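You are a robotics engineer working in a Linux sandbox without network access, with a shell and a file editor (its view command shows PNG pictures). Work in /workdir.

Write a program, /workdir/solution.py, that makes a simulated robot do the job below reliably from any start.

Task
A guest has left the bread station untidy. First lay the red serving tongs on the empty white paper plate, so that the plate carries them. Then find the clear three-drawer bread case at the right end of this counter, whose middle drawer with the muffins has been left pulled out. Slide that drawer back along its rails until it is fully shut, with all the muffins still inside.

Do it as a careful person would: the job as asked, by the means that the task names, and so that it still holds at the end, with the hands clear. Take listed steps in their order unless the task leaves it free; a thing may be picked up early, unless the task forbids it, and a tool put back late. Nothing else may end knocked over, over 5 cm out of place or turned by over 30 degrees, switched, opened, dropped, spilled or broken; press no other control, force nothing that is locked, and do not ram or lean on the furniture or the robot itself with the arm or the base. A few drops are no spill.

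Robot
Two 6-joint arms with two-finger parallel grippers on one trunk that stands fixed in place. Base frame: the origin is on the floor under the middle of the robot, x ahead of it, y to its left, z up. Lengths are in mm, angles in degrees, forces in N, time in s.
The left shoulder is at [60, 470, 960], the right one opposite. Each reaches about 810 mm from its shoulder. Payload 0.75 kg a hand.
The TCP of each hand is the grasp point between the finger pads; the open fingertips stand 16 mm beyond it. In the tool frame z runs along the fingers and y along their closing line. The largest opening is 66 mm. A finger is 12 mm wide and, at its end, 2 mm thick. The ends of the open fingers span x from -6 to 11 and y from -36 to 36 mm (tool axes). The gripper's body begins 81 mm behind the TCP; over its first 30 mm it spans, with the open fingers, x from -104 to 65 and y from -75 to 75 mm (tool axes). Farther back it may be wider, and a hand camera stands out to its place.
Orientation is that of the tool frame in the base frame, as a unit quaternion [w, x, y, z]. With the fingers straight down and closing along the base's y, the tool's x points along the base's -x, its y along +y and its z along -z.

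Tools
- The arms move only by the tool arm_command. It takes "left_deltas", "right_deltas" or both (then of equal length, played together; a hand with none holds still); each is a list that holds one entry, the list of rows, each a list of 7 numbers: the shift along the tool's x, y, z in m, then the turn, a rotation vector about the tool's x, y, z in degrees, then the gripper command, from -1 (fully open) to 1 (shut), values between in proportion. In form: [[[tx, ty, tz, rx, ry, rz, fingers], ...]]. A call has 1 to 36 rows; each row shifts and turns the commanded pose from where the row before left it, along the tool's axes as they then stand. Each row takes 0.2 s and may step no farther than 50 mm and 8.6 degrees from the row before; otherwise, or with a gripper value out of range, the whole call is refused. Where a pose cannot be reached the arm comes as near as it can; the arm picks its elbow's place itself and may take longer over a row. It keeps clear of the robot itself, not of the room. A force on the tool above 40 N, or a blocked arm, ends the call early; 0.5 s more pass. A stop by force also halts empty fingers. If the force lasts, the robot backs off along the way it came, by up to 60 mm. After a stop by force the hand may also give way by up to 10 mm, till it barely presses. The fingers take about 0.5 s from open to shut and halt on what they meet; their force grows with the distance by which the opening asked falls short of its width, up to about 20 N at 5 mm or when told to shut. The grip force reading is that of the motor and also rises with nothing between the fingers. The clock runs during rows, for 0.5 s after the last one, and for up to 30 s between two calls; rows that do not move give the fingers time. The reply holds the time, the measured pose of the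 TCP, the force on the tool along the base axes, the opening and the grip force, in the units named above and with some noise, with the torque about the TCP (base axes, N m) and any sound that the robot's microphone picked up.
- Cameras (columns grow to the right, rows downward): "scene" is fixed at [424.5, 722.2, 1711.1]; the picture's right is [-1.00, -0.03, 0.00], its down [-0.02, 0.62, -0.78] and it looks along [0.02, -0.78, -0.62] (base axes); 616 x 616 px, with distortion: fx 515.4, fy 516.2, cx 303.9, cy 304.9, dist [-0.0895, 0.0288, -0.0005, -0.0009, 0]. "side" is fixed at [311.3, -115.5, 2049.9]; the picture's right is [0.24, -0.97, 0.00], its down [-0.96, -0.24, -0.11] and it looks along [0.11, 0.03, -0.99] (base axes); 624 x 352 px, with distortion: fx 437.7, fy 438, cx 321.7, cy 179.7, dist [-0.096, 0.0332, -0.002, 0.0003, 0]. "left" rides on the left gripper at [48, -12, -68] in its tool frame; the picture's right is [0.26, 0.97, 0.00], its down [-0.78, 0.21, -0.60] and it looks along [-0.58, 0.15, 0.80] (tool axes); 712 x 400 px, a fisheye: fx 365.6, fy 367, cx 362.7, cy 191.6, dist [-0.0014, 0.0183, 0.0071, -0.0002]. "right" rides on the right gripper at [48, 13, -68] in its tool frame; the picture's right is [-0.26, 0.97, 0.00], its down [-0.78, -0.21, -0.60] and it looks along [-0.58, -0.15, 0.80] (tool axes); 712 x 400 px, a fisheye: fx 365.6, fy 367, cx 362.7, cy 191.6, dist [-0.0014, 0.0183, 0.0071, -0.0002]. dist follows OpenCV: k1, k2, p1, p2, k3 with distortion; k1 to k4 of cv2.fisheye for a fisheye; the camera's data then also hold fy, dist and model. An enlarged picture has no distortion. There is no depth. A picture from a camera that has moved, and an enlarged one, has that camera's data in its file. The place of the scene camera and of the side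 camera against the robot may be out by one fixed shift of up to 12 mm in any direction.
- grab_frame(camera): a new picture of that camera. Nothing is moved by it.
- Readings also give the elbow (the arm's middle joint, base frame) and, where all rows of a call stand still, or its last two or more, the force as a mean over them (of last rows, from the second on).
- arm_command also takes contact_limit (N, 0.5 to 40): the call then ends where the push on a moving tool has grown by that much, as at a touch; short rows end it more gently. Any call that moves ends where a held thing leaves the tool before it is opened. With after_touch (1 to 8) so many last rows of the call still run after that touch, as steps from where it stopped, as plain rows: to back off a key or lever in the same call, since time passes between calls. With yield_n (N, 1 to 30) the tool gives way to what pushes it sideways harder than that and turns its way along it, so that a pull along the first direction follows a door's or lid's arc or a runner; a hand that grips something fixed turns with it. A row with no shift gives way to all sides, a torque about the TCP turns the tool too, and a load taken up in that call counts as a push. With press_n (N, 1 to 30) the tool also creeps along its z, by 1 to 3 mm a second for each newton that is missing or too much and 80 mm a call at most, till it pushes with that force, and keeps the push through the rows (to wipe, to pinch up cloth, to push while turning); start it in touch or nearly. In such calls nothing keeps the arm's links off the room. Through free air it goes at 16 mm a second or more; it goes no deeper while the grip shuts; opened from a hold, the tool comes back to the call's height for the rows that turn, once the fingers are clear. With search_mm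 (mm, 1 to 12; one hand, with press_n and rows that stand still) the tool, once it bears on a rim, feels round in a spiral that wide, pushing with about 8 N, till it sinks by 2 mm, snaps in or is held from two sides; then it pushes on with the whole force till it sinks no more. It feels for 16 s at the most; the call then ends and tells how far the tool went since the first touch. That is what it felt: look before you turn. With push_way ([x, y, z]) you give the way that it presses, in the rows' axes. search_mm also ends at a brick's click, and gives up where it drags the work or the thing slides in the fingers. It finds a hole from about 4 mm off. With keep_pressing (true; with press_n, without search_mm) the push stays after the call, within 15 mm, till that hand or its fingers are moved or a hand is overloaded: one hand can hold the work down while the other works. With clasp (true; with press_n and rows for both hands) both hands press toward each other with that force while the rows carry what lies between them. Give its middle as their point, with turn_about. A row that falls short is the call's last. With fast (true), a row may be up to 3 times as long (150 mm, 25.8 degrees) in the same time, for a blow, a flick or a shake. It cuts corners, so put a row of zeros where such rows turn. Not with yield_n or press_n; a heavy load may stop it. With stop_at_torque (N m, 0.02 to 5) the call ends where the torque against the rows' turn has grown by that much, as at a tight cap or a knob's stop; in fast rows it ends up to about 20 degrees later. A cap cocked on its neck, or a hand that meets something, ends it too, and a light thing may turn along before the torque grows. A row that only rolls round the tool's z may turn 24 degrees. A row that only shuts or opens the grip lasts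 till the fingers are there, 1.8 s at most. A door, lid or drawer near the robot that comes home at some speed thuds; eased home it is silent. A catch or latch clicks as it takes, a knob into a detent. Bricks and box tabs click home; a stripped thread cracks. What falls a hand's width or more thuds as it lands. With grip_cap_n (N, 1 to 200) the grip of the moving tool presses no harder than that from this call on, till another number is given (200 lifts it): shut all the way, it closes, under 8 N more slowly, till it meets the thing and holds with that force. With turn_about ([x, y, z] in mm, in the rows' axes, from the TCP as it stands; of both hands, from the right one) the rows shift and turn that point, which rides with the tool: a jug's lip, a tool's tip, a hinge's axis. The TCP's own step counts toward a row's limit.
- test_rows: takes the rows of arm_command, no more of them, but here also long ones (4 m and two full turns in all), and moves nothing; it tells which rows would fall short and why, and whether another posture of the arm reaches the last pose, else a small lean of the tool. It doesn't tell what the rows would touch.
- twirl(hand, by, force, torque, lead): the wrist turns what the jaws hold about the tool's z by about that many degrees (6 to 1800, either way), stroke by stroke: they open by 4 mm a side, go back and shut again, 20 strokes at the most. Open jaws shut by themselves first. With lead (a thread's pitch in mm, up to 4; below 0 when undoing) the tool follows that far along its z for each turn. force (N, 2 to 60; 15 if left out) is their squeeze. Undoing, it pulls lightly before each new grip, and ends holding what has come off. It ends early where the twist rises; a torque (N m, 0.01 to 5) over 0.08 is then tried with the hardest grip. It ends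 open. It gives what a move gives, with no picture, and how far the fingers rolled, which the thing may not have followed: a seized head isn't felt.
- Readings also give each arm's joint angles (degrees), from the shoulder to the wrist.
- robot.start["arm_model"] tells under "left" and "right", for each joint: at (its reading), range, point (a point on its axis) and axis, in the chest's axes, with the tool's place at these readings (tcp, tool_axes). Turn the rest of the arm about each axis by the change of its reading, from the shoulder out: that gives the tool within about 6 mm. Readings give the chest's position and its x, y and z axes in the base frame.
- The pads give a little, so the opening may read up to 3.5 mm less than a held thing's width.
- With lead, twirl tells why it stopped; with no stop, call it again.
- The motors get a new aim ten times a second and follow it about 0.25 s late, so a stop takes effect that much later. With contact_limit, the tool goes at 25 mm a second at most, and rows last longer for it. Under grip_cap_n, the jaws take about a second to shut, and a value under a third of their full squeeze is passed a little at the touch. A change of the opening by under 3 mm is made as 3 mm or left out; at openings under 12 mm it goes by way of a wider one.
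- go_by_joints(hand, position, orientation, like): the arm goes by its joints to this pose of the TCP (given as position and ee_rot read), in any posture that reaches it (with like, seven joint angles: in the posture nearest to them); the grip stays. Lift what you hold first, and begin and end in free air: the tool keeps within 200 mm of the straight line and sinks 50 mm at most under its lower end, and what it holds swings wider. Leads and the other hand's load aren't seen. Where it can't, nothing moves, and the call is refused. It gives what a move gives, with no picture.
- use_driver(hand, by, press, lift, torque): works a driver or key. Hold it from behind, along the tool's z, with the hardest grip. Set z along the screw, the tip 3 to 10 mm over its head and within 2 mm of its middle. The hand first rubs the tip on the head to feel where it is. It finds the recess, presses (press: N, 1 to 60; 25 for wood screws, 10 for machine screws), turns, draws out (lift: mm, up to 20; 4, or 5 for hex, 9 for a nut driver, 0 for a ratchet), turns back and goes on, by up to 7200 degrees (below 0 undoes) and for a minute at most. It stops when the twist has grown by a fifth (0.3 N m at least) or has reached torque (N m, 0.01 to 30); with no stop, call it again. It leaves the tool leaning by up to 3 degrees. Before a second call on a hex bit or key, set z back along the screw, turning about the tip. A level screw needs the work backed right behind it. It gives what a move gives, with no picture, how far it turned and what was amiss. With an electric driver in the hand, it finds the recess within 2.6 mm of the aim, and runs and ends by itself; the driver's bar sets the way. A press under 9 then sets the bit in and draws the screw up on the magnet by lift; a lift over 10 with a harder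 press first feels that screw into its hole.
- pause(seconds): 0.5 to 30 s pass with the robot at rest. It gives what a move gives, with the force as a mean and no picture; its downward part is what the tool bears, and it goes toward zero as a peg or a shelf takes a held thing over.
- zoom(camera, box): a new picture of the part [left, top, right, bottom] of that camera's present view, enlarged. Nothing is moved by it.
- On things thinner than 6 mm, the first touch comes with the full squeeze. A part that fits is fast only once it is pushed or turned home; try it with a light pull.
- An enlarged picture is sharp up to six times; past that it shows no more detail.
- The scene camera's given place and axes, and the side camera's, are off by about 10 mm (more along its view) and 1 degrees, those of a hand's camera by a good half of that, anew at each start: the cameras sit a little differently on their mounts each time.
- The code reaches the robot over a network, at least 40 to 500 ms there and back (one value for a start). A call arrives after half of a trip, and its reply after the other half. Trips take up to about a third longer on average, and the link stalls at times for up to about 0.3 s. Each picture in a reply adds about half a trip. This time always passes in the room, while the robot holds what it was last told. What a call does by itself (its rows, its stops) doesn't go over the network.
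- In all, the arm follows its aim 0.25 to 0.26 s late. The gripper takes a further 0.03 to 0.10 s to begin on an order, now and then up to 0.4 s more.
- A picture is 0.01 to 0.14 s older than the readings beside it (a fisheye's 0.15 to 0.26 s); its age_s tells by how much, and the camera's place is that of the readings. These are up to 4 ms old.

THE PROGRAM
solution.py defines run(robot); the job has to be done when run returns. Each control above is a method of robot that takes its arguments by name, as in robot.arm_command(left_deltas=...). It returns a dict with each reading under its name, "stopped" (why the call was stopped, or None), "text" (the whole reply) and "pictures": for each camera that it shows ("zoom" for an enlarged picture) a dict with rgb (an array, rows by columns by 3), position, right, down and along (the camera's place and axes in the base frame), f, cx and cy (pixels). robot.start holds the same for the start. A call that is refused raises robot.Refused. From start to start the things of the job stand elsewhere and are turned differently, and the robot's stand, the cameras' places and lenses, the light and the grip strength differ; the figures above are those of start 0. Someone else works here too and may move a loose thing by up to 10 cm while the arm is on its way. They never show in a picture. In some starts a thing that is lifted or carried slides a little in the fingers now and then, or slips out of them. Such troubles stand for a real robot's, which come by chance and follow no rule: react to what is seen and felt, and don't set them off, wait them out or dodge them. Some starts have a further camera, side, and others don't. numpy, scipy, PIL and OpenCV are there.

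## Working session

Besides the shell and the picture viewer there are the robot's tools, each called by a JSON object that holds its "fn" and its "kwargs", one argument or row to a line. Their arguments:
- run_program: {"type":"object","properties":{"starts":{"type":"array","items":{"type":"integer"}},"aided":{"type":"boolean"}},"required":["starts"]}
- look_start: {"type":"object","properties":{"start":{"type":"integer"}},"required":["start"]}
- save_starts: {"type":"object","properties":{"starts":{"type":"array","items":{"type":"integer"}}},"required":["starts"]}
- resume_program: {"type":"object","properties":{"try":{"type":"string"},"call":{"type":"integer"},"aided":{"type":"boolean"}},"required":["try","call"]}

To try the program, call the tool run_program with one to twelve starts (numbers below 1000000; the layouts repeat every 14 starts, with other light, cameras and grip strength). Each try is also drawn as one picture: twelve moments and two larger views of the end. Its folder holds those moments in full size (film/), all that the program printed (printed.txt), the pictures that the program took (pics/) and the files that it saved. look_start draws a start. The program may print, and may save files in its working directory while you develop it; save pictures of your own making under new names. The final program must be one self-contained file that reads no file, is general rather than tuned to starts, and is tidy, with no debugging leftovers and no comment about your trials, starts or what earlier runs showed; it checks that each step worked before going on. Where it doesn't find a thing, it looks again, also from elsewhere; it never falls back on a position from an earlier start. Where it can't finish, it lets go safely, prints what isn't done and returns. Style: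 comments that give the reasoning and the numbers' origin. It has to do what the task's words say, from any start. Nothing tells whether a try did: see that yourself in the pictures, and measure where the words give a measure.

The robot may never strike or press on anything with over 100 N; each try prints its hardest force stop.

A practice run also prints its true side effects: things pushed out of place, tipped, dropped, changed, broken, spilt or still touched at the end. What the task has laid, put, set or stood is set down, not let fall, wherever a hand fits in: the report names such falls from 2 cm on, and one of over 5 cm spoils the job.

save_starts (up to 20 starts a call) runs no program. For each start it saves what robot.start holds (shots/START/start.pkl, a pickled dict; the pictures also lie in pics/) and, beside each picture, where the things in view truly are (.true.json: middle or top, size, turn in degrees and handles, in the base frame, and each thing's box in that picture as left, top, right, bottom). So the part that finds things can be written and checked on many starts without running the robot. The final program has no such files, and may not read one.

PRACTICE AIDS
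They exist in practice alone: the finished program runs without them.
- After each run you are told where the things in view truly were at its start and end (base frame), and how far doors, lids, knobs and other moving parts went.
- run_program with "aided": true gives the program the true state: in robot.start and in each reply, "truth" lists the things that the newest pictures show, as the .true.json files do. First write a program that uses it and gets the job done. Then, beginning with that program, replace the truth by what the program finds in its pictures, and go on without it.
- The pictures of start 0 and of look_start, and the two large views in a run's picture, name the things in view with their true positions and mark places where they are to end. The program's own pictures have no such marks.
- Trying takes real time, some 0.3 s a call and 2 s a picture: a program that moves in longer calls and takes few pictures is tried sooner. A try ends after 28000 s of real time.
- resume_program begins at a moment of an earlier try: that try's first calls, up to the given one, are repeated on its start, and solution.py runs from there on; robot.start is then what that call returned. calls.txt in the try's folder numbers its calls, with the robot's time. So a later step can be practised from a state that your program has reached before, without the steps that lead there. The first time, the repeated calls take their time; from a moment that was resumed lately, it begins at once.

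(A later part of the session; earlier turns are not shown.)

{"fn": "run_program", "kwargs": {
  "starts": [1,2,3,4,5,6,7],
  "aided": true
}}

```text
start 1: the program ran to its end; ended at 164 s after 92 calls; force stops 0; side effects: none; picture: runs/007_start1/film.png
truly, at the start (base frame, mm): roll tongs middle [520.0, 225.0, 880.0], turned 24.0 degrees; paper plate middle [498.0, 19.0, 873.0], turned -86.0 degrees; muffin drawer middle [609.0, -325.0, 1096.0], slid to 150.0 (shut 0.0, open 230.0); muffin middle [569.0, -467.0, 1104.0], turned -9.0 degrees; muffin middle [564.0, -373.0, 1104.0], turned 16.0 degrees; muffin middle [557.0, -282.0, 1104.0], turned -180.0 degrees; muffin middle [657.0, -461.0, 1104.0], turned -111.0 degrees; muffin middle [652.0, -368.0, 1104.0], turned 90.0 degrees; muffin middle [552.0, -191.0, 1104.0], turned 137.0 degrees; muffin middle [646.0, -278.0, 1104.0], turned 76.0 degrees; bread toaster browning dial middle [658.0, 529.0, 903.0], turned to 100.0 degrees (shut 0.0, open 250.0); bagel middle [727.0, -437.0, 1273.0]; muffin middle [640.0, -185.0, 1104.0], turned 51.0 degrees; muffin middle [746.0, -455.0, 1104.0], turned -82.0 degrees
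truly, at the end (base frame, mm): roll tongs middle [531.0, 3.0, 894.0], turned -70.0 degrees; paper plate middle [497.0, 16.0, 873.0], turned -88.0 degrees; muffin drawer middle [758.0, -316.0, 1096.0], slid to 0.8 (shut 0.0, open 230.0); muffin middle [720.0, -458.0, 1104.0], turned -9.0 degrees; muffin middle [716.0, -364.0, 1104.0], turned 16.0 degrees; bagel middle [727.0, -437.0, 1273.0]
truly, parts that move: muffin drawer slides from 0 (shut) to 230 (open) mm: 150 at the start, -0 to 150 on the way, 0.8 at the end; bread toaster browning dial turns from 0 (shut) to 250 (open) degrees: 100 at the start, 100 to 100 on the way, 100 at the end; bagel toaster browning dial turns from 0 (shut) to 250 (open) degrees: 100 at the start, 100 to 100 on the way, 100 at the end; bagel toaster cancel button slides from 0 (shut) to 2 (open) mm: -0 at the start, -0 to -0 on the way, -0 at the end; bagel toaster lever slides from 0 (shut) to 76 (open) mm: -0 at the start, -0 to -0 on the way, -0 at the end; bagel drawer slides from 0 (shut) to 230 (open) mm: -0 at the start, -0 to -0 on the way, -0 at the end
.81 14.86 
 68 t127 r 4 [ 495.8 -343.  1141.5] F [-15.  -4.  -4.] w 0.0 D132.8 
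## push -135.77 9.73 15.25 
 69 t129 r 4 [ 506.2 -341.4 1141. ] F [-15.  -4.  -4.] w 0.0 D122.3 
## push -125.29 10.48 15.14 
 70 t130 r 4 [ 516.5 -340.  1140.6] F [-13.  -5.  -5.] w 0.0 D111.6 
## push -114.92 10.37 13.71 
 71 t132 r 4 [ 527.1 -338.9 1141.4] F [-15.  -6.  -6.] w 0.0 D101.3 
## push -104.27 10.65 15.59 
 72 t133 r 4 [ 536.4 -338.4 1141.4] F [-15.  -6.  -6.] w 0.0 D92.5 
## push -94.96 9.31 14.93 
 73 t135 r 4 [ 546.1 -337.9 1141.2] F [-16.  -4.  -6.] w 0.0 D82.5 
## push -85.25 9.71 15.83 
 74 t136 r 4 [ 555.6 -337.9 1141.9] F [-14.  -4.  -2.] w 0.0 D73.4 
## push -75.77 9.48 14.75 
 75 t138 r 4 [ 566.3 -336.9 1141.2] F [-16.  -4.  -2.] w 0.0 D62.5 
## push -65.02 10.74 15.70 
 76 t140 r 4 [ 576.9 -336.7 1141.4] F [-17.  -5.  -3.] w 0.0 D51.9 
## push -54.43 10.59 16.87 
 77 t141 r 4 [ 586.7 -335.9 1141. ] F [-16.  -4.  -4.] w 0.0 D42.2 
## push -44.60 9.83 16.45 
 78 t143 r 4 [ 596.5 -335.6 1141. ] F [-16.  -5.  -5.] w 0.0 D32.4 
## push -34.80 9.80 16.38 
 79 t144 r 2 [ 599.6 -335.6 1140.9] F [-16.  -5.  -4.] w 0.0 D29.4 
## push -31.71 3.09 16.47 
 80 t145 r 2 [ 602.6 -335.  1140.5] F [-16.  -6.  -5.] w 0.0 D26.6 
## push -28.68 3.03 15.93 
 81 t146 r 2 [ 606.  -334.8 1140.3] F [-15.  -5.  -1.] w 0.0 D23.2 
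## push -25.27 3.41 15.11 
 82 t147 r 2 [ 609.1 -334.4 1140.5] F [-18.  -4.  -4.] w 0.0 D20.1 
## push -22.15 3.12 18.06 
 83 t149 r 2 [ 612.4 -334.1 1140.2] F [-15.  -4.  -2.] w 0.0 D16.9 
## push -18.84 3.31 15.26 
 84 t150 r 2 [ 615.7 -334.1 1140.8] F [-16.  -5.  -6.] w 0.0 D13.4 
## push -15.55 3.29 15.81 
 85 t151 r 2 [ 619.4 -334.9 1141. ] F [-14.  -8.  -5.] w 0.0 D-0.0 ['heard: click']
## push -11.91 3.64 14.16 heard: click
 86 t152 r 2 [ 621.7 -332.7 1140.7] F [-14.  -4.  -5.] w 0.0  
## push -9.47 2.44 14.46 
 87 t154 r 2 [ 624.7 -333.2 1141. ] F [-15.  -4.  -5.] w 0.0  
## push -6.51 2.96 15.56 
 88 t155 r 2 [ 627.6 -332.6 1142.6] F [-14.  -5.  -5.] w 0.0  
## push -3.57 2.93 14.28 
 89 t156 r 2 [ 629.6 -333.8 1142. ] F [-22.  -7.  -6.] w 0.0  
## push -1.66 1.92 21.89 
 90 t157 r 2 [ 630.1 -333.8 1141.7] F [-28.  -5.  -2.] w 0.0  
## push -1.16 0.50 28.55 
 91 t159 r 8 [ 576.6 -336.4 1127.7] F [16.  5.  1.] w 0.0 D0.8 
 92 t164 r 19 [ 298.6 -470.7 1156.5] F [ -8.   0. -10.] w 0.0  
@@ after pose [ 298.6 -470.7 1156.5    0.1    0.5    0.2] lead [ 1.4  0.7  0.5 -0.1 -0.5 -0.2] w 0.0
Done: the tongs lie on the plate and the drawer is shut.
cpu 15

start 2: the program ran to its end; ended at 22 s after 6 calls; force stops 0; side effects: none; picture: runs/007_start2/film.png
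truly, at the start (base frame, mm): roll tongs middle [591.0, 187.0, 880.0], turned 174.0 degrees; paper plate middle [564.0, 3.0, 873.0], turned -91.0 degrees; muffin drawer middle [648.0, -348.0, 1096.0], slid to 150.0 (shut 0.0, open 230.0); muffin middle [597.0, -487.0, 1104.0], turned -13.0 degrees; muffin middle [600.0, -393.0, 1104.0], turned 11.0 degrees; muffin middle [600.0, -301.0, 1104.0], turned 176.0 degrees; muffin middle [685.0, -488.0, 1104.0], turned -116.0 degrees; muffin middle [687.0, -395.0, 1104.0], turned 85.0 degrees; muffin middle [601.0, -210.0, 1104.0], turned 133.0 degrees; muffin middle [688.0, -304.0, 1104.0], turned 72.0 degrees
truly, at the end (base frame, mm): roll tongs middle [591.0, 187.0, 880.0], turned 174.0 degrees; paper plate middle [564.0, 3.0, 873.0], turned -91.0 degrees; muffin drawer middle [648.0, -348.0, 1096.0], slid to 150.0 (shut 0.0, open 230.0); bagel toaster cancel button middle [763.0, 230.0, 903.0], slid to -0.0 (shut 0.0, open 2.0); bagel toaster browning dial middle [759.0, 170.0, 903.0], turned to 100.0 degrees (shut 0.0, open 250.0); muffin middle [597.0, -487.0, 1104.0], turned -13.0 degrees; muffin middle [600.0, -393.0, 1104.0], turned 11.0 degrees; muffin middle [600.0, -301.0, 1104.0], turned 176.0 degrees; bagel toaster lever middle [869.0, 198.0, 991.0], slid to -0.0 (shut 0.0, open 76.0); bread server holder middle [733.0, -50.0, 960.0], turned -91.0 degrees; bread server middle [753.0, -50.0, 1005.0], turned -1.0 degrees; bagel toaster middle [900.0, 197.0, 960.0], turned -91.0 degrees; muffin middle [685.0, -488.0, 1104.0], turned -116.0 degrees; muffin middle [687.0, -395.0, 1104.0], turned 85.0 degrees; muffin middle [601.0, -210.0, 1104.0], turned 133.0 degrees; muffin middle [688.0, -304.0, 1104.0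], turned 72.0 degrees
truly, parts that move: muffin drawer slides from 0 (shut) to 230 (open) mm: 150 at the start, 150 to 150 on the way, 150 at the end; bagel toaster cancel button slides from 0 (shut) to 2 (open) mm: -0 at the start, -0 to -0 on the way, -0 at the end; bagel toaster browning dial turns from 0 (shut) to 250 (open) degrees: 100 at the start, 100 to 100 on the way, 100 at the end; bagel toaster lever slides from 0 (shut) to 76 (open) mm: -0 at the start, -0 to -0 on the way, -0 at the end; bread toaster browning dial turns from 0 (shut) to 250 (open) degrees: 100 at the start, 100 to 100 on the way, 100 at the end
  1 t5 l 22 [  59.3  714.  1151.4] F [1. 8. 7.] w 66.0 T[624, 198, 880] y174 t0 f865 P[564, 3, 873] D150.0 
  2 pic scene 
## survey scene 0.91 0.79 0.84 0.83 (0.97 1.00)
  3 t15 l 32 [ 272.3  360.1 1156.2] F [-4.  3. -4.] w 66.0  
  4 t19 l 16 [514.8 232.7 996.4] F [-13.  10.  -2.] w 66.0  
  5 pic left 
## hand 0 1.00 0.53 [623.  178.3 887.8] 171.64 [-4.   1.5  0.1] (0.81 [-0.7  5.3 -3.4])
  6 pic scene 
## tie (0.97 0.89 1.62) [ 10.6 -42.8   0. ] 0.97 [2. 0. 0.]
## plan [left plate=True cost 7.51 margin -13 grip [623.  178.3 892.8  -8.4  37. ] end [576.6 -22.8 899.  -40.   37. ]] [left plate=True cost 7.51 margin -13 grip [623.  178.3 892.8  -8.4  37. ] end [576.6 -22.8 899.  -40.   37. ]]
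Not done: the tongs aren't on the plate and the drawer isn't shut, because the tongs lie where no arm has room to take them to the plate.
cpu 8

start 3: the program ran to its end; ended at 130 s after 83 calls; force stops 0; side effects: none; picture: runs/007_start3/film.png
truly, at the start (base frame, mm): roll tongs middle [453.0, 281.0, 878.0], turned -36.0 degrees; paper plate middle [460.0, -46.0, 873.0], turned -90.0 degrees; muffin drawer middle [549.0, -396.0, 1096.0], slid to 150.0 (shut 0.0, open 230.0); muffin middle [501.0, -441.0, 1104.0], turned 12.0 degrees; muffin middle [499.0, -535.0, 1104.0], turned -12.0 degrees; muffin middle [500.0, -350.0, 1104.0], turned 176.0 degrees; muffin middle [589.0, -442.0, 1104.0], turned 86.0 degrees; muffin middle [500.0, -259.0, 1104.0], turned 134.0 degrees; muffin middle [587.0, -535.0, 1104.0], turned -115.0 degrees; muffin middle [588.0, -352.0, 1104.0], turned 73.0 degrees; muffin middle [588.0, -259.0, 1104.0], turned 48.0 degrees; bagel middle [659.0, -516.0, 1273.0]; muffin middle [676.0, -443.0, 1104.0], turned 96.0 degrees; bagel middle [658.0, -398.0, 1273.0]; muffin middle [676.0, -534.0, 1104.0], turned -86.0 degrees; muffin middle [677.0, -350.0, 1104.0], turned 97.0 degrees
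truly, at the end (base frame, mm): roll tongs middle [480.0, -54.0, 897.0], turned -70.0 degrees; paper plate middle [459.0, -45.0, 873.0], turned -90.0 degrees; muffin drawer middle [699.0, -397.0, 1096.0], slid to -0.0 (shut 0.0, open 230.0); muffin middle [652.0, -442.0, 1104.0], turned 12.0 degrees; muffin middle [650.0, -536.0, 1104.0], turned -12.0 degrees; muffin middle [651.0, -350.0, 1104.0], turned 176.0 degrees; bagel middle [659.0, -516.0, 1273.0]; bagel middle [658.0, -398.0, 1273.0]; muffin middle [652.0, -259.0, 1104.0], turned 134.0 degrees; bagel drawer middle [699.0, -397.0, 1284.0], slid to -0.0 (shut 0.0, open 230.0); bagel middle [661.0, -276.0, 1273.0]; bread slice middle [691.0, -522.0, 967.0]; bread slice middle [691.0, -397.0, 967.0]; bread slice middle [691.0, -522.0, 954.0]; muffin middle [740.0, -443.0, 1104.0], turned 86.0 degrees; bread slice middle [691.0, -397.0, 954.0]
truly, parts that move: muffin drawer slides from 0 (shut) to 230 (open) mm: 150 at the start, -0 to 150 on the way, -0 at the end; bread toaster browning dial turns from 0 (shut) to 250 (open) degrees: 100 at the start, 100 to 100 on the way, 100 at the end; bagel toaster cancel button slides from 0 (shut) to 2 (open) mm: -0 at the start, -0 to -0 on the way, -0 at the end; bagel toaster browning dial turns from 0 (shut) to 250 (open) degrees: 100 at the start, 100 to 100 on the way, 100 at the end; bread toaster cancel button slides from 0 (shut) to 2 (open) mm: -0 at the start, -0 to -0 on the way, -0 at the end; bagel toaster lever slides from 0 (shut) to 76 (open) mm: -0 at the start, -0 to -0 on the way, -0 at the end; bagel drawer slides from 0 (shut) to 230 (open) mm: -0 at the start, -0 to -0 on the way, -0 at the end
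.6 1137.3] F [6. 7. 4.] w 0.0  
 60 t96 r 4 [ 391.1 -402.  1141.1] F [-10.   0.  -7.] w 0.0  
@@ prepush pose [ 391.1 -402.  1141.1    0.5   65.3    0.1] lead [ 2.4  1.6  3.6 -0.6  0.2  0.8] w 0.0
 61 t97 r 4 [ 400.2 -400.4 1140.8] F [-10.  -2.  -6.] w 0.0  
## push -190.02 9.12 10.12 
 62 t99 r 4 [ 410.6 -398.5 1140.7] F [-10.  -2.  -6.] w 0.0  
## push -179.59 10.42 9.83 
 63 t100 r 4 [ 419.8 -398.9 1141.5] F [-14.  -1.  -7.] w 0.0 D146.9 
## push -170.40 9.19 14.22 
 64 t102 r 4 [ 429.2 -399.1 1141.2] F [-14.  -4.  -6.] w 0.0 D137.4 
## push -161.00 9.40 14.25 
 65 t103 r 4 [ 439.3 -399.1 1141.2] F [-14.  -3.  -6.] w 0.0 D127.3 
## push -150.90 10.10 13.94 
 66 t104 r 4 [ 449.8 -400.1 1142. ] F [-14.  -1.  -5.] w 0.0 D117.2 
## push -140.42 10.49 14.21 
 67 t106 r 4 [ 460.5 -399.4 1141.2] F [-14.  -3.  -5.] w 0.0 D106.4 
## push -129.71 10.71 14.04 
 68 t107 r 4 [ 470.  -397.5 1140.9] F [-13.  -2.  -4.] w 0.0 D97.0 
## push -120.18 9.52 13.13 
 69 t109 r 4 [ 480.2 -397.9 1141.3] F [-14.  -3.  -3.] w 0.0 D87.1 
## push -109.99 10.19 13.74 
 70 t110 r 4 [ 490.1 -397.9 1140.9] F [-16.  -3.  -5.] w 0.0 D77.4 
## push -100.09 9.90 15.84 
 71 t111 r 4 [ 499.9 -398.1 1141. ] F [-15.  -5.  -3.] w 0.0 D67.8 
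## push -90.29 9.80 15.16 
 72 t113 r 4 [ 509.8 -398.3 1141.3] F [-15.  -2.  -5.] w 0.0 D58.0 
## push -80.40 9.90 15.42 
 73 t114 r 4 [ 519.8 -397.7 1140.7] F [-16.  -3.  -4.] w 0.0 D47.9 
## push -70.39 10.01 15.84 
 74 t116 r 4 [ 530.  -397.6 1140.9] F [-15.  -4.  -5.] w 0.0 D38.1 
## push -60.19 10.20 15.25 
 75 t117 r 4 [ 539.4 -397.5 1141. ] F [-17.  -3.  -4.] w 0.0 D28.6 
## push -50.79 9.40 16.63 
 76 t118 r 4 [ 549.7 -396.9 1140.6] F [-16.  -5.  -7.] w 0.0 D18.1 
## push -40.48 10.31 16.27 
 77 t120 r 4 [ 561.  -395.8 1139.7] F [-12.  -5.  -7.] w 0.0 D-0.0 ['heard: click']
## push -29.17 11.31 12.57 heard: click
 78 t121 r 3 [ 564.6 -394.8 1141. ] F [-14.  -3.  -7.] w 0.0  
## push -25.56 3.61 14.14 
 79 t122 r 2 [ 566.8 -395.3 1140.7] F [-13.  -4.  -7.] w 0.0  
## push -23.36 2.19 13.46 
 80 t123 r 2 [ 568.4 -395.7 1139.9] F [-20.  -5.  -5.] w 0.0  
## push -21.77 1.59 19.76 
 81 t124 r 2 [ 568.9 -396.2 1140.2] F [-31.  -4.  -8.] w 0.0  
## push -21.28 0.49 31.06 
 82 t126 r 8 [ 513.2 -397.9 1130.9] F [10.  1. -1.] w 0.0  
 83 t130 r 17 [ 298.4 -470.2 1155.8] F [ -9.   2. -13.] w 0.0  
@@ after pose [ 298.4 -470.2 1155.8   -0.1    0.2    0. ] lead [ 1.6  0.2  1.2  0.1 -0.2 -0. ] w 0.0
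Done: the tongs lie on the plate and the drawer is shut.
cpu 11

start 4: the program ran to its end; ended at 145 s after 91 calls; force stops 0; side effects: none; picture: runs/007_start4/film.png
truly, at the start (base frame, mm): roll tongs middle [506.0, 266.0, 880.0], turned -108.0 degrees; paper plate middle [481.0, -13.0, 873.0], turned -92.0 degrees; muffin drawer middle [557.0, -367.0, 1096.0], slid to 150.0 (shut 0.0, open 230.0); muffin middle [502.0, -504.0, 1104.0], turned -14.0 degrees; muffin middle [507.0, -410.0, 1104.0], turned 10.0 degrees; muffin middle [509.0, -319.0, 1104.0], turned 174.0 degrees; muffin middle [590.0, -507.0, 1104.0], turned -117.0 degrees; muffin middle [594.0, -414.0, 1104.0], turned 84.0 degrees; muffin middle [513.0, -228.0, 1104.0], turned 131.0 degrees; muffin middle [597.0, -324.0, 1104.0], turned 71.0 degrees; bagel middle [662.0, -490.0, 1273.0]; muffin middle [679.0, -509.0, 1104.0], turned -88.0 degrees; muffin middle [601.0, -231.0, 1104.0], turned 46.0 degrees; muffin middle [682.0, -418.0, 1104.0], turned 94.0 degrees; bagel middle [665.0, -372.0, 1273.0]; muffin middle [687.0, -326.0, 1104.0], turned 95.0 degrees
truly, at the end (base frame, mm): roll tongs middle [498.0, -29.0, 897.0], turned -79.0 degrees; paper plate middle [483.0, -15.0, 873.0], turned -91.0 degrees; muffin drawer middle [707.0, -373.0, 1096.0], slid to -0.0 (shut 0.0, open 230.0); muffin middle [652.0, -510.0, 1104.0], turned -14.0 degrees; muffin middle [657.0, -416.0, 1104.0], turned 10.0 degrees; bagel middle [662.0, -490.0, 1273.0]; muffin middle [659.0, -325.0, 1104.0], turned 174.0 degrees; bagel middle [665.0, -372.0, 1273.0]; muffin middle [663.0, -234.0, 1104.0], turned 131.0 degrees; bread slice middle [694.0, -498.0, 967.0];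 bagel drawer middle [707.0, -373.0, 1284.0], slid to -0.0 (shut 0.0, open 230.0); bread slice middle [694.0, -498.0, 954.0]; muffin middle [740.0, -513.0, 1104.0], turned -117.0 degrees; bagel middle [673.0, -250.0, 1273.0]; bread slice middle [694.0, -498.0, 941.0]
truly, parts that move: muffin drawer slides from 0 (shut) to 230 (open) mm: 150 at the start, -0 to 150 on the way, -0 at the end; bread toaster browning dial turns from 0 (shut) to 250 (open) degrees: 100 at the start, 100 to 100 on the way, 100 at the end; bagel toaster cancel button slides from 0 (shut) to 2 (open) mm: -0 at the start, -0 to -0 on the way, -0 at the end; bread toaster cancel button slides from 0 (shut) to 2 (open) mm: -0 at the start, -0 to -0 on the way, -0 at the end; bagel toaster browning dial turns from 0 (shut) to 250 (open) degrees: 100 at the start, 100 to 100 on the way, 100 at the end; bread toaster lever slides from 0 (shut) to 76 (open) mm: -0 at the start, -0 to -0 on the way, -0 at the end; bagel toaster lever slides from 0 (shut) to 76 (open) mm: -0 at the start, -0 to -0 on the way, -0 at the end; bagel drawer slides from 0 (shut) to 230 (open) mm: -0 at the start, -0 to -0 on the way, -0 at the end
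7.65 10.03 14.74 
 67 t112 r 4 [ 486.6 -350.7 1140.8] F [-16.  -1.  -7.] w 0.0 D104.5 
## push -87.65 10.00 15.51 
 68 t113 r 4 [ 496.8 -351.3 1140.7] F [-16.  -2.  -6.] w 0.0 D94.3 
## push -77.43 10.22 16.37 
 69 t115 r 4 [ 506.7 -351.7 1140.6] F [-16.  -2.  -7.] w 0.0 D84.3 
## push -67.52 9.91 15.97 
 70 t116 r 4 [ 516.1 -352.  1140.5] F [-17.  -1.  -7.] w 0.0 D75.0 
## push -58.12 9.40 16.92 
 71 t118 r 4 [ 525.9 -352.4 1140.6] F [-17.  -3.  -4.] w 0.0 D64.9 
## push -48.31 9.81 16.71 
 72 t119 r 4 [ 536.3 -353.8 1140.8] F [-16.  -1.  -7.] w 0.0 D54.4 
## push -37.86 10.46 16.23 
 73 t121 r 4 [ 545.9 -355.2 1140.9] F [-19.  -1.  -6.] w 0.0 D44.8 
## push -28.20 9.66 18.51 
 74 t122 r 2 [ 548.4 -355.5 1141. ] F [-17.  -4.  -8.] w 0.0 D42.1 
## push -25.68 2.51 16.39 
 75 t123 r 3 [ 552.5 -355.6 1140.9] F [-17.  -4.  -5.] w 0.0 D38.0 
## push -21.58 4.10 16.55 
 76 t124 r 2 [ 556.2 -355.8 1140.9] F [-18.  -6.  -8.] w 0.0 D34.4 
## push -17.88 3.71 17.15 
 77 t125 r 2 [ 559.9 -355.7 1141.2] F [-17.  -6.  -7.] w 0.0 D30.7 
## push -14.19 3.69 17.04 
 78 t126 r 2 [ 561.8 -355.8 1140.9] F [-19.  -5.  -7.] w 0.0 D28.6 
## push -12.29 1.90 18.52 
 79 t127 r 2 [ 565.2 -355.6 1140.9] F [-16.  -5.  -6.] w 0.0 D25.3 
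## push -8.90 3.38 15.54 
 80 t128 r 2 [ 568.4 -355.6 1141.1] F [-18.  -5.  -5.] w 0.0 D22.3 
## push -5.71 3.20 18.00 
 81 t129 r 2 [ 572.4 -355.2 1141.9] F [-16.  -6.  -6.] w 0.0 D18.1 
## push -1.73 3.97 15.97 
 82 t130 r 2 [ 574.5 -355.  1141.9] F [-16.  -8.  -7.] w 0.0 D16.1 
## push 0.35 2.09 15.24 
 83 t132 r 2 [ 576.6 -355.2 1141.8] F [-18.  -4.  -5.] w 0.0 D13.9 
## push 2.46 2.11 17.38 
 84 t133 r 2 [ 579.  -355.4 1141.3] F [-17.  -4.  -4.] w 0.0 D11.6 
## push 4.87 2.41 16.97 
 85 t134 r 2 [ 582.8 -355.2 1141.5] F [-17.  -5.  -6.] w 0.0 D7.8 
## push 8.65 3.78 17.13 
 86 t135 r 2 [ 585.4 -355.6 1140.2] F [-16.  -4.  -3.] w 0.0 D5.1 
## push 11.27 2.62 16.19 
 87 t136 r 2 [ 589.4 -355.7 1140.1] F [-16.  -6.  -5.] w 0.0 D1.0 ['heard: click']
## push 15.27 4.00 15.99 heard: click
 88 t137 r 2 [ 590.5 -355.8 1139.7] F [-24.  -5.  -8.] w 0.0 D-0.0 
## push 16.37 1.10 23.49 
 89 t138 r 2 [ 591.  -355.8 1139.6] F [-35.  -8. -10.] w 0.0  
## push 16.87 0.50 34.81 
 90 t140 r 8 [ 537.2 -352.6 1130.9] F [14.  4.  3.] w 0.0  
 91 t145 r 19 [ 299.  -468.1 1156.5] F [ -9.   2. -12.] w 0.0  
@@ after pose [ 299.  -468.1 1156.5    0.2   -0.    -0.2] lead [ 1.  -1.9  0.5 -0.2  0.   0.2] w 0.0
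Done: the tongs lie on the plate and the drawer is shut.
cpu 8

start 5: the program ran to its end; ended at 133 s after 62 calls; force stops 0; side effects: none; picture: runs/007_start5/film.png
truly, at the start (base frame, mm): roll tongs middle [487.0, 247.0, 880.0], turned 64.0 degrees; paper plate middle [522.0, -40.0, 873.0], turned -87.0 degrees; muffin drawer middle [628.0, -386.0, 1096.0], slid to 150.0 (shut 0.0, open 230.0); muffin middle [582.0, -433.0, 1104.0], turned 15.0 degrees; muffin middle [585.0, -527.0, 1104.0], turned -10.0 degrees; muffin middle [577.0, -342.0, 1104.0], turned 179.0 degrees; muffin middle [573.0, -251.0, 1104.0], turned 136.0 degrees; muffin middle [670.0, -430.0, 1104.0], turned 89.0 degrees; muffin middle [673.0, -523.0, 1104.0], turned -112.0 degrees; muffin middle [665.0, -339.0, 1104.0], turned 75.0 degrees; muffin middle [661.0, -246.0, 1104.0], turned 50.0 degrees
truly, at the end (base frame, mm): roll tongs middle [504.0, -43.0, 894.0], turned 132.0 degrees; paper plate middle [527.0, -35.0, 873.0], turned -90.0 degrees; muffin drawer middle [628.0, -386.0, 1096.0], slid to 150.0 (shut 0.0, open 230.0); muffin middle [582.0, -433.0, 1104.0], turned 15.0 degrees; muffin middle [585.0, -527.0, 1104.0], turned -10.0 degrees; muffin middle [577.0, -342.0, 1104.0], turned 179.0 degrees; muffin middle [573.0, -251.0, 1104.0], turned 136.0 degrees; muffin middle [670.0, -430.0, 1104.0], turned 89.0 degrees; muffin middle [673.0, -523.0, 1104.0], turned -112.0 degrees; muffin middle [665.0, -339.0, 1104.0], turned 75.0 degrees; muffin middle [661.0, -246.0, 1104.0], turned 50.0 degrees
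truly, parts that move: muffin drawer slides from 0 (shut) to 230 (open) mm: 150 at the start, 150 to 150 on the way, 150 at the end; bread toaster browning dial turns from 0 (shut) to 250 (open) degrees: 100 at the start, 100 to 100 on the way, 100 at the end; bagel toaster browning dial turns from 0 (shut) to 250 (open) degrees: 100 at the start, 100 to 100 on the way, 100 at the end; bread toaster lever slides from 0 (shut) to 76 (open) mm: -0 at the start, -0 to -0 on the way, -0 at the end; bagel toaster lever slides from 0 (shut) to 76 (open) mm: -0 at the start, -0 to -0 on the way, -0 at the end; bagel toaster cancel button slides from 0 (shut) to 2 (open) mm: -0 at the start, -0 to -0 on the way, -0 at the end
  1.1 -1. ] w 11.8
 38 pic left 
 39 pic scene 
## tie (0.91 0.75 -2.75) [ 10.8 -23.9   0. ] 0.77 [  6. -10.   0.]
## carry [left plate=True cost 3.20 margin -5 grip [510.8 -63.4 884.6 -50.   36.8] end [528.8 -55.9 899.  -50.   36.8]]
 40 t85 l 2 [510.8 -63.4 929.6] F [-23.  28.  -6.] w 11.8 T[530, -61, 927] y123 t5 f908 
 41 t86 l 3 [528.3 -56.3 930.7] F [-24.  26.  -6.] w 11.8 T[547, -54, 928] y123 t5 f909 
 42 t88 l 2 [529.3 -56.9 927.7] F [ 10. -10.   4.] w 11.8 T[548, -54, 925] y123 t5 f907 
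@@ carried pose [529.3 -56.9 927.7 -49.8  37.   -0.2] lead [-0.7  0.7 12.4  0.3  1.2 -0.5] w 11.8
 43 pic left 
 44 pic scene 
## tie (0.90 0.82 -1.53) [  8.6 -24.7   0. ] 0.71 [0. 2. 0.]
## carry [left plate=True cost 3.06 margin -2 grip [529.3 -56.9 882.7 -49.8  36.8] end [526.6 -54.7 899.  -50.   36.8]]
 45 t94 l 4 [528.3 -54.8 905.8] F [ 16. -18.   3.] w 11.8 T[548, -52, 903] y123 t5 f883 
 46 t95 l 2 [527.8 -54.9 901.3] F [ 2. -2. -1.] w 11.8 T[547, -52, 899] y123 t5 f879 
 47 t96 l 2 [528.3 -55.4 900.9] F [ 14. -15.   2.] w 11.8 T[548, -52, 898] y123 t5 f879 
 48 t98 l 2 [528.6 -54.8 895.9] F [ 16. -19.   3.] w 11.8 T[548, -52, 893] y123 t5 f874 P[522, -40, 875] 
 49 t99 l 2 [529.1 -55.2 894.9] F [ 17. -20.   6.] w 11.8 T[549, -52, 893] y123 t4 f875 P[523, -41, 873] 
 50 t101 l 2 [529.3 -55.4 895. ] F [ 14. -15.   5.] w 11.8  
 51 t102 l 2 [529.3 -55.5 894.8] F [-4.  5. -2.] w 11.8 T[549, -53, 892] y123 t4 f875 
@@ down pose [529.3 -55.5 894.8 -50.   37.   -0.2] lead [-0.7 -0.7 18.4  0.5  1.2 -0.4] w 11.8
 52 pic left 
 53 t105 l 4 [528.9 -54.  894.5] F [-5.  5. -3.] w 24.2 T[544, -54, 893] y127 t2 f875 P[523, -40, 873] 
 54 t107 l 4 [528.2 -53.8 891.9] F [-10.  10.   0.] w 36.7 T[538, -56, 893] y131 t2 f875 P[527, -35, 873] 
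 55 t109 l 4 [528.1 -53.8 891.9] F [ 8. -8.  0.] w 65.7 T[537, -57, 893] y132 t2 f875 
@@ opened pose [528.1 -53.8 891.9 -49.6  36.2  -0.1] lead [ 0.5 -2.4 21.3  0.1  2.  -0.6] w 65.7
 56 t111 l 7 [519.8 -45.  920.1] F [ 24. -27.  -1.] w 65.7  
 57 t113 l 3 [518.  -42.5 929.5] F [ 21. -25.  -0.] w 65.7  
 58 t118 l 23 [ 221.7  287.3 1152.6] F [ 9. -9.  8.] w 65.7  
 59 t127 l 36 [  61.2  705.4 1153.3] F [  0.  -9. -11.] w 65.7  
 60 t128 l 1 [  60.2  705.4 1153. ] F [ 1. -8. -7.] w 65.7  
 61 pic scene 
## survey scene 0.62 0.79 0.49 0.88 (0.93 1.00)
 62 pic side 
## survey side 0.85 0.94 0.66 0.77 None
Not done: the tongs aren't on the plate and the drawer isn't shut, because no camera shows the plate, the tongs and the drawer.
cpu 24

start 6: the program ran to its end; ended at 117 s after 70 calls; force stops 0; side effects: roll tongs on the floor; picture: runs/007_start6/film.png
truly, at the start (base frame, mm): roll tongs middle [505.0, 322.0, 880.0], turned 40.0 degrees; paper plate middle [490.0, 22.0, 873.0], turned -84.0 degrees; muffin drawer middle [616.0, -317.0, 1096.0], slid to 150.0 (shut 0.0, open 230.0); muffin middle [582.0, -460.0, 1104.0], turned -6.0 degrees; muffin middle [573.0, -367.0, 1104.0], turned 18.0 degrees; muffin middle [562.0, -276.0, 1104.0], turned -177.0 degrees; muffin middle [669.0, -451.0, 1104.0], turned -109.0 degrees; muffin middle [660.0, -358.0, 1104.0], turned 92.0 degrees; muffin middle [553.0, -186.0, 1104.0], turned 140.0 degrees; muffin middle [650.0, -268.0, 1104.0], turned 79.0 degrees; bread toaster browning dial middle [628.0, 539.0, 903.0], turned to 100.0 degrees (shut 0.0, open 250.0); bread toaster cancel button middle [625.0, 599.0, 903.0], slid to -0.0 (shut 0.0, open 2.0)
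truly, at the end (base frame, mm): roll tongs middle [-12.0, 521.0, 15.0], turned 88.0 degrees; paper plate middle [490.0, 22.0, 873.0], turned -84.0 degrees; muffin drawer middle [616.0, -317.0, 1096.0], slid to 150.0 (shut 0.0, open 230.0); muffin middle [582.0, -460.0, 1104.0], turned -6.0 degrees; muffin middle [573.0, -367.0, 1104.0], turned 18.0 degrees; muffin middle [562.0, -276.0, 1104.0], turned -177.0 degrees; muffin middle [669.0, -451.0, 1104.0], turned -109.0 degrees; muffin middle [660.0, -358.0, 1104.0], turned 92.0 degrees; muffin middle [553.0, -186.0, 1104.0], turned 140.0 degrees; muffin middle [650.0, -268.0, 1104.0], turned 79.0 degrees
truly, parts that move: muffin drawer slides from 0 (shut) to 230 (open) mm: 150 at the start, 150 to 150 on the way, 150 at the end; bread toaster browning dial turns from 0 (shut) to 250 (open) degrees: 100 at the start, 100 to 100 on the way, 100 at the end; bread toaster cancel button slides from 0 (shut) to 2 (open) mm: -0 at the start, -0 to -0 on the way, -0 at the end; bagel toaster cancel button slides from 0 (shut) to 2 (open) mm: -0 at the start, -0 to -0 on the way, -0 at the end; bagel toaster browning dial turns from 0 (shut) to 250 (open) degrees: 100 at the start, 100 to 100 on the way, 100 at the end; bagel toaster lever slides from 0 (shut) to 76 (open) mm: -0 at the start, -0 to -0 on the way, -0 at the end; bread toaster lever slides from 0 (shut) to 76 (open) mm: -0 at the start, -0 to -0 on the way, -0 at the end
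13, 332, 925] y-99 t2 f906 
 45 t76 l 5 [301.7 351.3 931.8] F [14. -3. -2.] w 11.2 T[292, 369, 925] y-102 t2 f906 
 46 t78 l 5 [281.2 388.8 930.5] F [13. -2. -3.] w 11.2 T[272, 407, 923] y-103 t2 f905 
 47 t80 l 5 [259.4 425.1 931.6] F [12.  0. -2.] w 11.2 T[251, 444, 924] y-106 t2 f906 
 48 t81 l 2 [259.2 425.1 931.4] F [9. 0. 2.] w 11.2 T[250, 444, 924] y-106 t2 f906 
@@ carried pose [ 259.2  425.1  931.4 -100.2   26.1    0. ] lead [-1.4  1.1 -0.3  0.3 -0.1 -0.1] w 11.2
 49 pic left 
 50 pic scene 
## tie (0.93 0.95 24.10) [-224.2  411.1    0. ] 0.93 [4. 4. 0.]
## carry [left plate=True cost 1.09 margin 9 grip [ 259.2  425.1  886.4 -100.2   26. ] end [ 263.8  429.1  899.  -100.    26. ]]
 51 t85 l 4 [259.3 426.  920.9] F [1. 1. 7.] w 11.2 T[251, 445, 914] y-106 t1 f897 
 52 t86 l 2 [259.1 425.9 917.2] F [2. 1. 7.] w 11.2 T[250, 445, 910] y-106 t1 f893 
 53 t87 l 2 [259.2 426.5 913.2] F [3. 0. 7.] w 11.2 T[251, 446, 905] y-106 t1 f889 
 54 t88 l 2 [259.9 426.6 908.9] F [2. 1. 7.] w 11.2 T[251, 446, 901] y-106 t1 f885 
 55 t89 l 2 [259.5 426.4 905. ] F [3. 1. 6.] w 11.2 T[251, 446, 897] y-106 t1 f881 
 56 t90 l 2 [259.3 426.6 901.3] F [3. 1. 7.] w 11.2 T[251, 446, 894] y-106 t1 f877 
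 57 t91 l 2 [259.9 426.5 896.7] F [1. 1. 7.] w 11.2 T[251, 446, 889] y-105 t1 f872 
 58 t92 l 2 [260.1 426.5 892.9] F [2. 1. 7.] w 11.2 T[251, 446, 885] y-105 t1 f869 
 59 t93 l 2 [261.  426.6 889.1] F [2. 1. 7.] w 11.2 T[252, 446, 882] y-105 t1 f865 
 60 t94 l 2 [260.1 426.6 885.5] F [3. 1. 7.] w 11.2 T[251, 446, 878] y-105 t1 f861 
 61 t95 l 2 [260.1 427.  881. ] F [3. 0. 7.] w 11.2 T[251, 446, 873] y-106 t1 f857 
 62 t96 l 2 [260.  426.7 877. ] F [2. 2. 7.] w 11.2 T[251, 446, 869] y-105 t1 f853 
Trying again: nothing bears the tongs where they were to lie.
 63 t98 l 2 [260.8 426.9 872.7] F [2. 1. 6.] w 11.2 T[252, 446, 865] y-105 t1 f848 
 64 t99 l 2 [261.1 426.8 869.1] F [2. 2. 6.] w 11.2 T[252, 446, 861] y-105 t1 f845 
 65 t100 l 4 [260.7 426.2 869. ] F [-0.  0.  5.] w 65.8 T[35, 484, 25] y81 t75 f5 ['heard: thud, thud']
 66 t103 l 7 [257.8 439.4 901.9] F [  0.  -3. -10.] w 65.8 T[2, 489, 15] y88 t0 f0 
 67 t108 l 23 [ 295.3  507.8 1155.7] F [ -8.  -1. -12.] w 65.8  
 68 t113 l 22 [  60.   708.2 1152.7] F [  0.  -9. -12.] w 65.8  
 69 pic scene 
## survey scene 0.82 0.99 0.86 0.86 None
 70 pic side 
## survey side 0.96 0.98 0.76 0.88 None
Not done: the tongs aren't on the plate and the drawer isn't shut, because no camera shows the plate, the tongs and the drawer.
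cpu 16

start 7: the program ran to its end; ended at 558 s after 309 calls; force stops 4, the hardest at 40 N; side effects: none; picture: runs/007_start7/film.png
truly, at the start (base frame, mm): roll tongs middle [512.0, -4.0, 880.0], turned 174.0 degrees; paper plate middle [492.0, -200.0, 873.0], turned -95.0 degrees; muffin drawer middle [553.0, -556.0, 1096.0], slid to 150.0 (shut 0.0, open 230.0); muffin middle [508.0, -506.0, 1104.0], turned 172.0 degrees; muffin middle [515.0, -415.0, 1104.0], turned 129.0 degrees; muffin middle [501.0, -597.0, 1104.0], turned 8.0 degrees; muffin middle [493.0, -691.0, 1104.0], turned -17.0 degrees; muffin middle [595.0, -515.0, 1104.0], turned 68.0 degrees; muffin middle [603.0, -422.0, 1104.0], turned 43.0 degrees; muffin middle [589.0, -605.0, 1104.0], turned 82.0 degrees; muffin middle [580.0, -698.0, 1104.0], turned -119.0 degrees; muffin middle [685.0, -520.0, 1104.0], turned 92.0 degrees; bagel middle [661.0, -566.0, 1273.0]; bagel middle [674.0, -445.0, 1273.0]; muffin middle [691.0, -429.0, 1104.0], turned 156.0 degrees; muffin middle [676.0, -613.0, 1104.0], turned 92.0 degrees
truly, at the end (base frame, mm): roll tongs middle [483.0, -220.0, 897.0], turned -158.0 degrees; paper plate middle [492.0, -199.0, 873.0], turned -95.0 degrees; muffin drawer middle [702.0, -568.0, 1096.0], slid to -0.0 (shut 0.0, open 230.0); muffin middle [657.0, -518.0, 1104.0], turned 172.0 degrees; muffin middle [665.0, -428.0, 1104.0], turned 129.0 degrees; muffin middle [651.0, -609.0, 1104.0], turned 8.0 degrees; bagel middle [661.0, -566.0, 1273.0]; bagel middle [674.0, -445.0, 1273.0]; muffin middle [642.0, -703.0, 1104.0], turned -17.0 degrees; bagel middle [653.0, -684.0, 1273.0]; bagel drawer middle [702.0, -568.0, 1284.0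], slid to -0.0 (shut 0.0, open 230.0); bread slice middle [705.0, -444.0, 967.0]; bread slice middle [694.0, -568.0, 967.0]
truly, parts that move: muffin drawer slides from 0 (shut) to 230 (open) mm: 150 at the start, -0 to 150 on the way, -0 at the end; bagel toaster browning dial turns from 0 (shut) to 250 (open) degrees: 100 at the start, 100 to 100 on the way, 100 at the end; bagel toaster cancel button slides from 0 (shut) to 2 (open) mm: -0 at the start, -0 to -0 on the way, -0 at the end; bagel toaster lever slides from 0 (shut) to 76 (open) mm: -0 at the start, -0 to -0 on the way, -0 at the end; bread toaster browning dial turns from 0 (shut) to 250 (open) degrees: 100 at the start, 100 to 100 on the way, 100 at the end; bread toaster lever slides from 0 (shut) to 76 (open) mm: -0 at the start, -0 to -0 on the way, -0 at the end; bread toaster cancel button slides from 0 (shut) to 2 (open) mm: -0 at the start, -0 to -0 on the way, -0 at the end; bread cupboard door turns from 0 (shut) to 100 (open) degrees: 0 at the start, 0 to 0 on the way, 0 at the end
11.] w 0.0 D83.0 ['stops so far: 4, the hardest at 40 N']
## push -87.27 10.22 16.47 
293 t533 r 4 [ 504.8 -539.  1140.4] F [-17.   0.  -7.] w 0.0 D73.8 ['stops so far: 4, the hardest at 40 N']
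## push -78.07 9.20 16.65 
294 t534 r 4 [ 515.  -538.4 1141. ] F [-16.   0.  -5.] w 0.0 D63.6 ['stops so far: 4, the hardest at 40 N']
## push -67.95 10.13 15.47 
295 t536 r 4 [ 524.3 -539.4 1141. ] F [-16.   3.  -6.] w 0.0 D54.3 ['stops so far: 4, the hardest at 40 N']
## push -58.60 9.35 16.46 
296 t538 r 4 [ 534.5 -540.4 1141. ] F [-16.   3.  -6.] w 0.0 D44.0 ['stops so far: 4, the hardest at 40 N']
## push -48.35 10.25 16.25 
297 t539 r 4 [ 546.4 -541.3 1141.2] F [-18.   4.  -9.] w 0.0 D32.4 ['stops so far: 4, the hardest at 40 N']
## push -36.42 11.93 18.51 
298 t541 r 4 [ 556.5 -542.2 1141.1] F [-17.   3. -10.] w 0.0 D21.9 ['stops so far: 4, the hardest at 40 N']
## push -26.28 10.14 16.76 
299 t542 r 2 [ 559.2 -542.4 1141.1] F [-18.   4.  -7.] w 0.0 D19.4 ['stops so far: 4, the hardest at 40 N']
## push -23.57 2.71 18.56 
300 t543 r 2 [ 561.5 -542.3 1141. ] F [-18.   3.  -6.] w 0.0 D17.1 ['stops so far: 4, the hardest at 40 N']
## push -21.28 2.29 17.79 
301 t544 r 2 [ 564.3 -542.8 1140.9] F [-17.   5.  -5.] w 0.0 D14.1 ['stops so far: 4, the hardest at 40 N']
## push -18.46 2.83 17.25 
302 t545 r 2 [ 568.3 -544.5 1141.9] F [-18.   4.  -9.] w 0.0 D10.1 ['stops so far: 4, the hardest at 40 N']
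## push -14.34 4.11 18.54 
303 t546 r 2 [ 570.1 -544.6 1142.1] F [-18.   2.  -6.] w 0.0 D8.4 ['stops so far: 4, the hardest at 40 N']
## push -12.54 1.80 18.00 
304 t547 r 2 [ 574.3 -544.6 1142.1] F [-17.   4.  -7.] w 0.0 D4.2 ['stops so far: 4, the hardest at 40 N']
## push -8.35 4.19 17.55 
305 t549 r 2 [ 575.7 -544.5 1140.9] F [-17.   1.  -4.] w 0.0 D2.7 ['stops so far: 4, the hardest at 40 N']
## push -6.96 1.39 16.61 
306 t550 r 2 [ 578.7 -544.3 1140.4] F [-22.   3.  -9.] w 0.0 D-0.0 ['heard: click', 'stops so far: 4, the hardest at 40 N']
## push -3.98 2.98 22.36 heard: click
307 t551 r 2 [ 579.1 -544.6 1140.2] F [-32.   6.  -8.] w 0.0  ['stops so far: 4, the hardest at 40 N']
## push -3.56 0.42 32.36 
308 t553 r 8 [ 526.8 -539.4 1133.8] F [16. -1.  4.] w 0.0  ['stops so far: 4, the hardest at 40 N']
309 t557 r 17 [ 299.8 -469.4 1157.1] F [-11.  -2. -13.] w 0.0  ['stops so far: 4, the hardest at 40 N']
@@ after pose [ 299.8 -469.4 1157.1   -0.5    0.2   -0.1] lead [ 0.2 -0.6 -0.1  0.5 -0.2  0.1] w 0.0
Done: the tongs lie on the plate and the drawer is shut.
cpu 58
```

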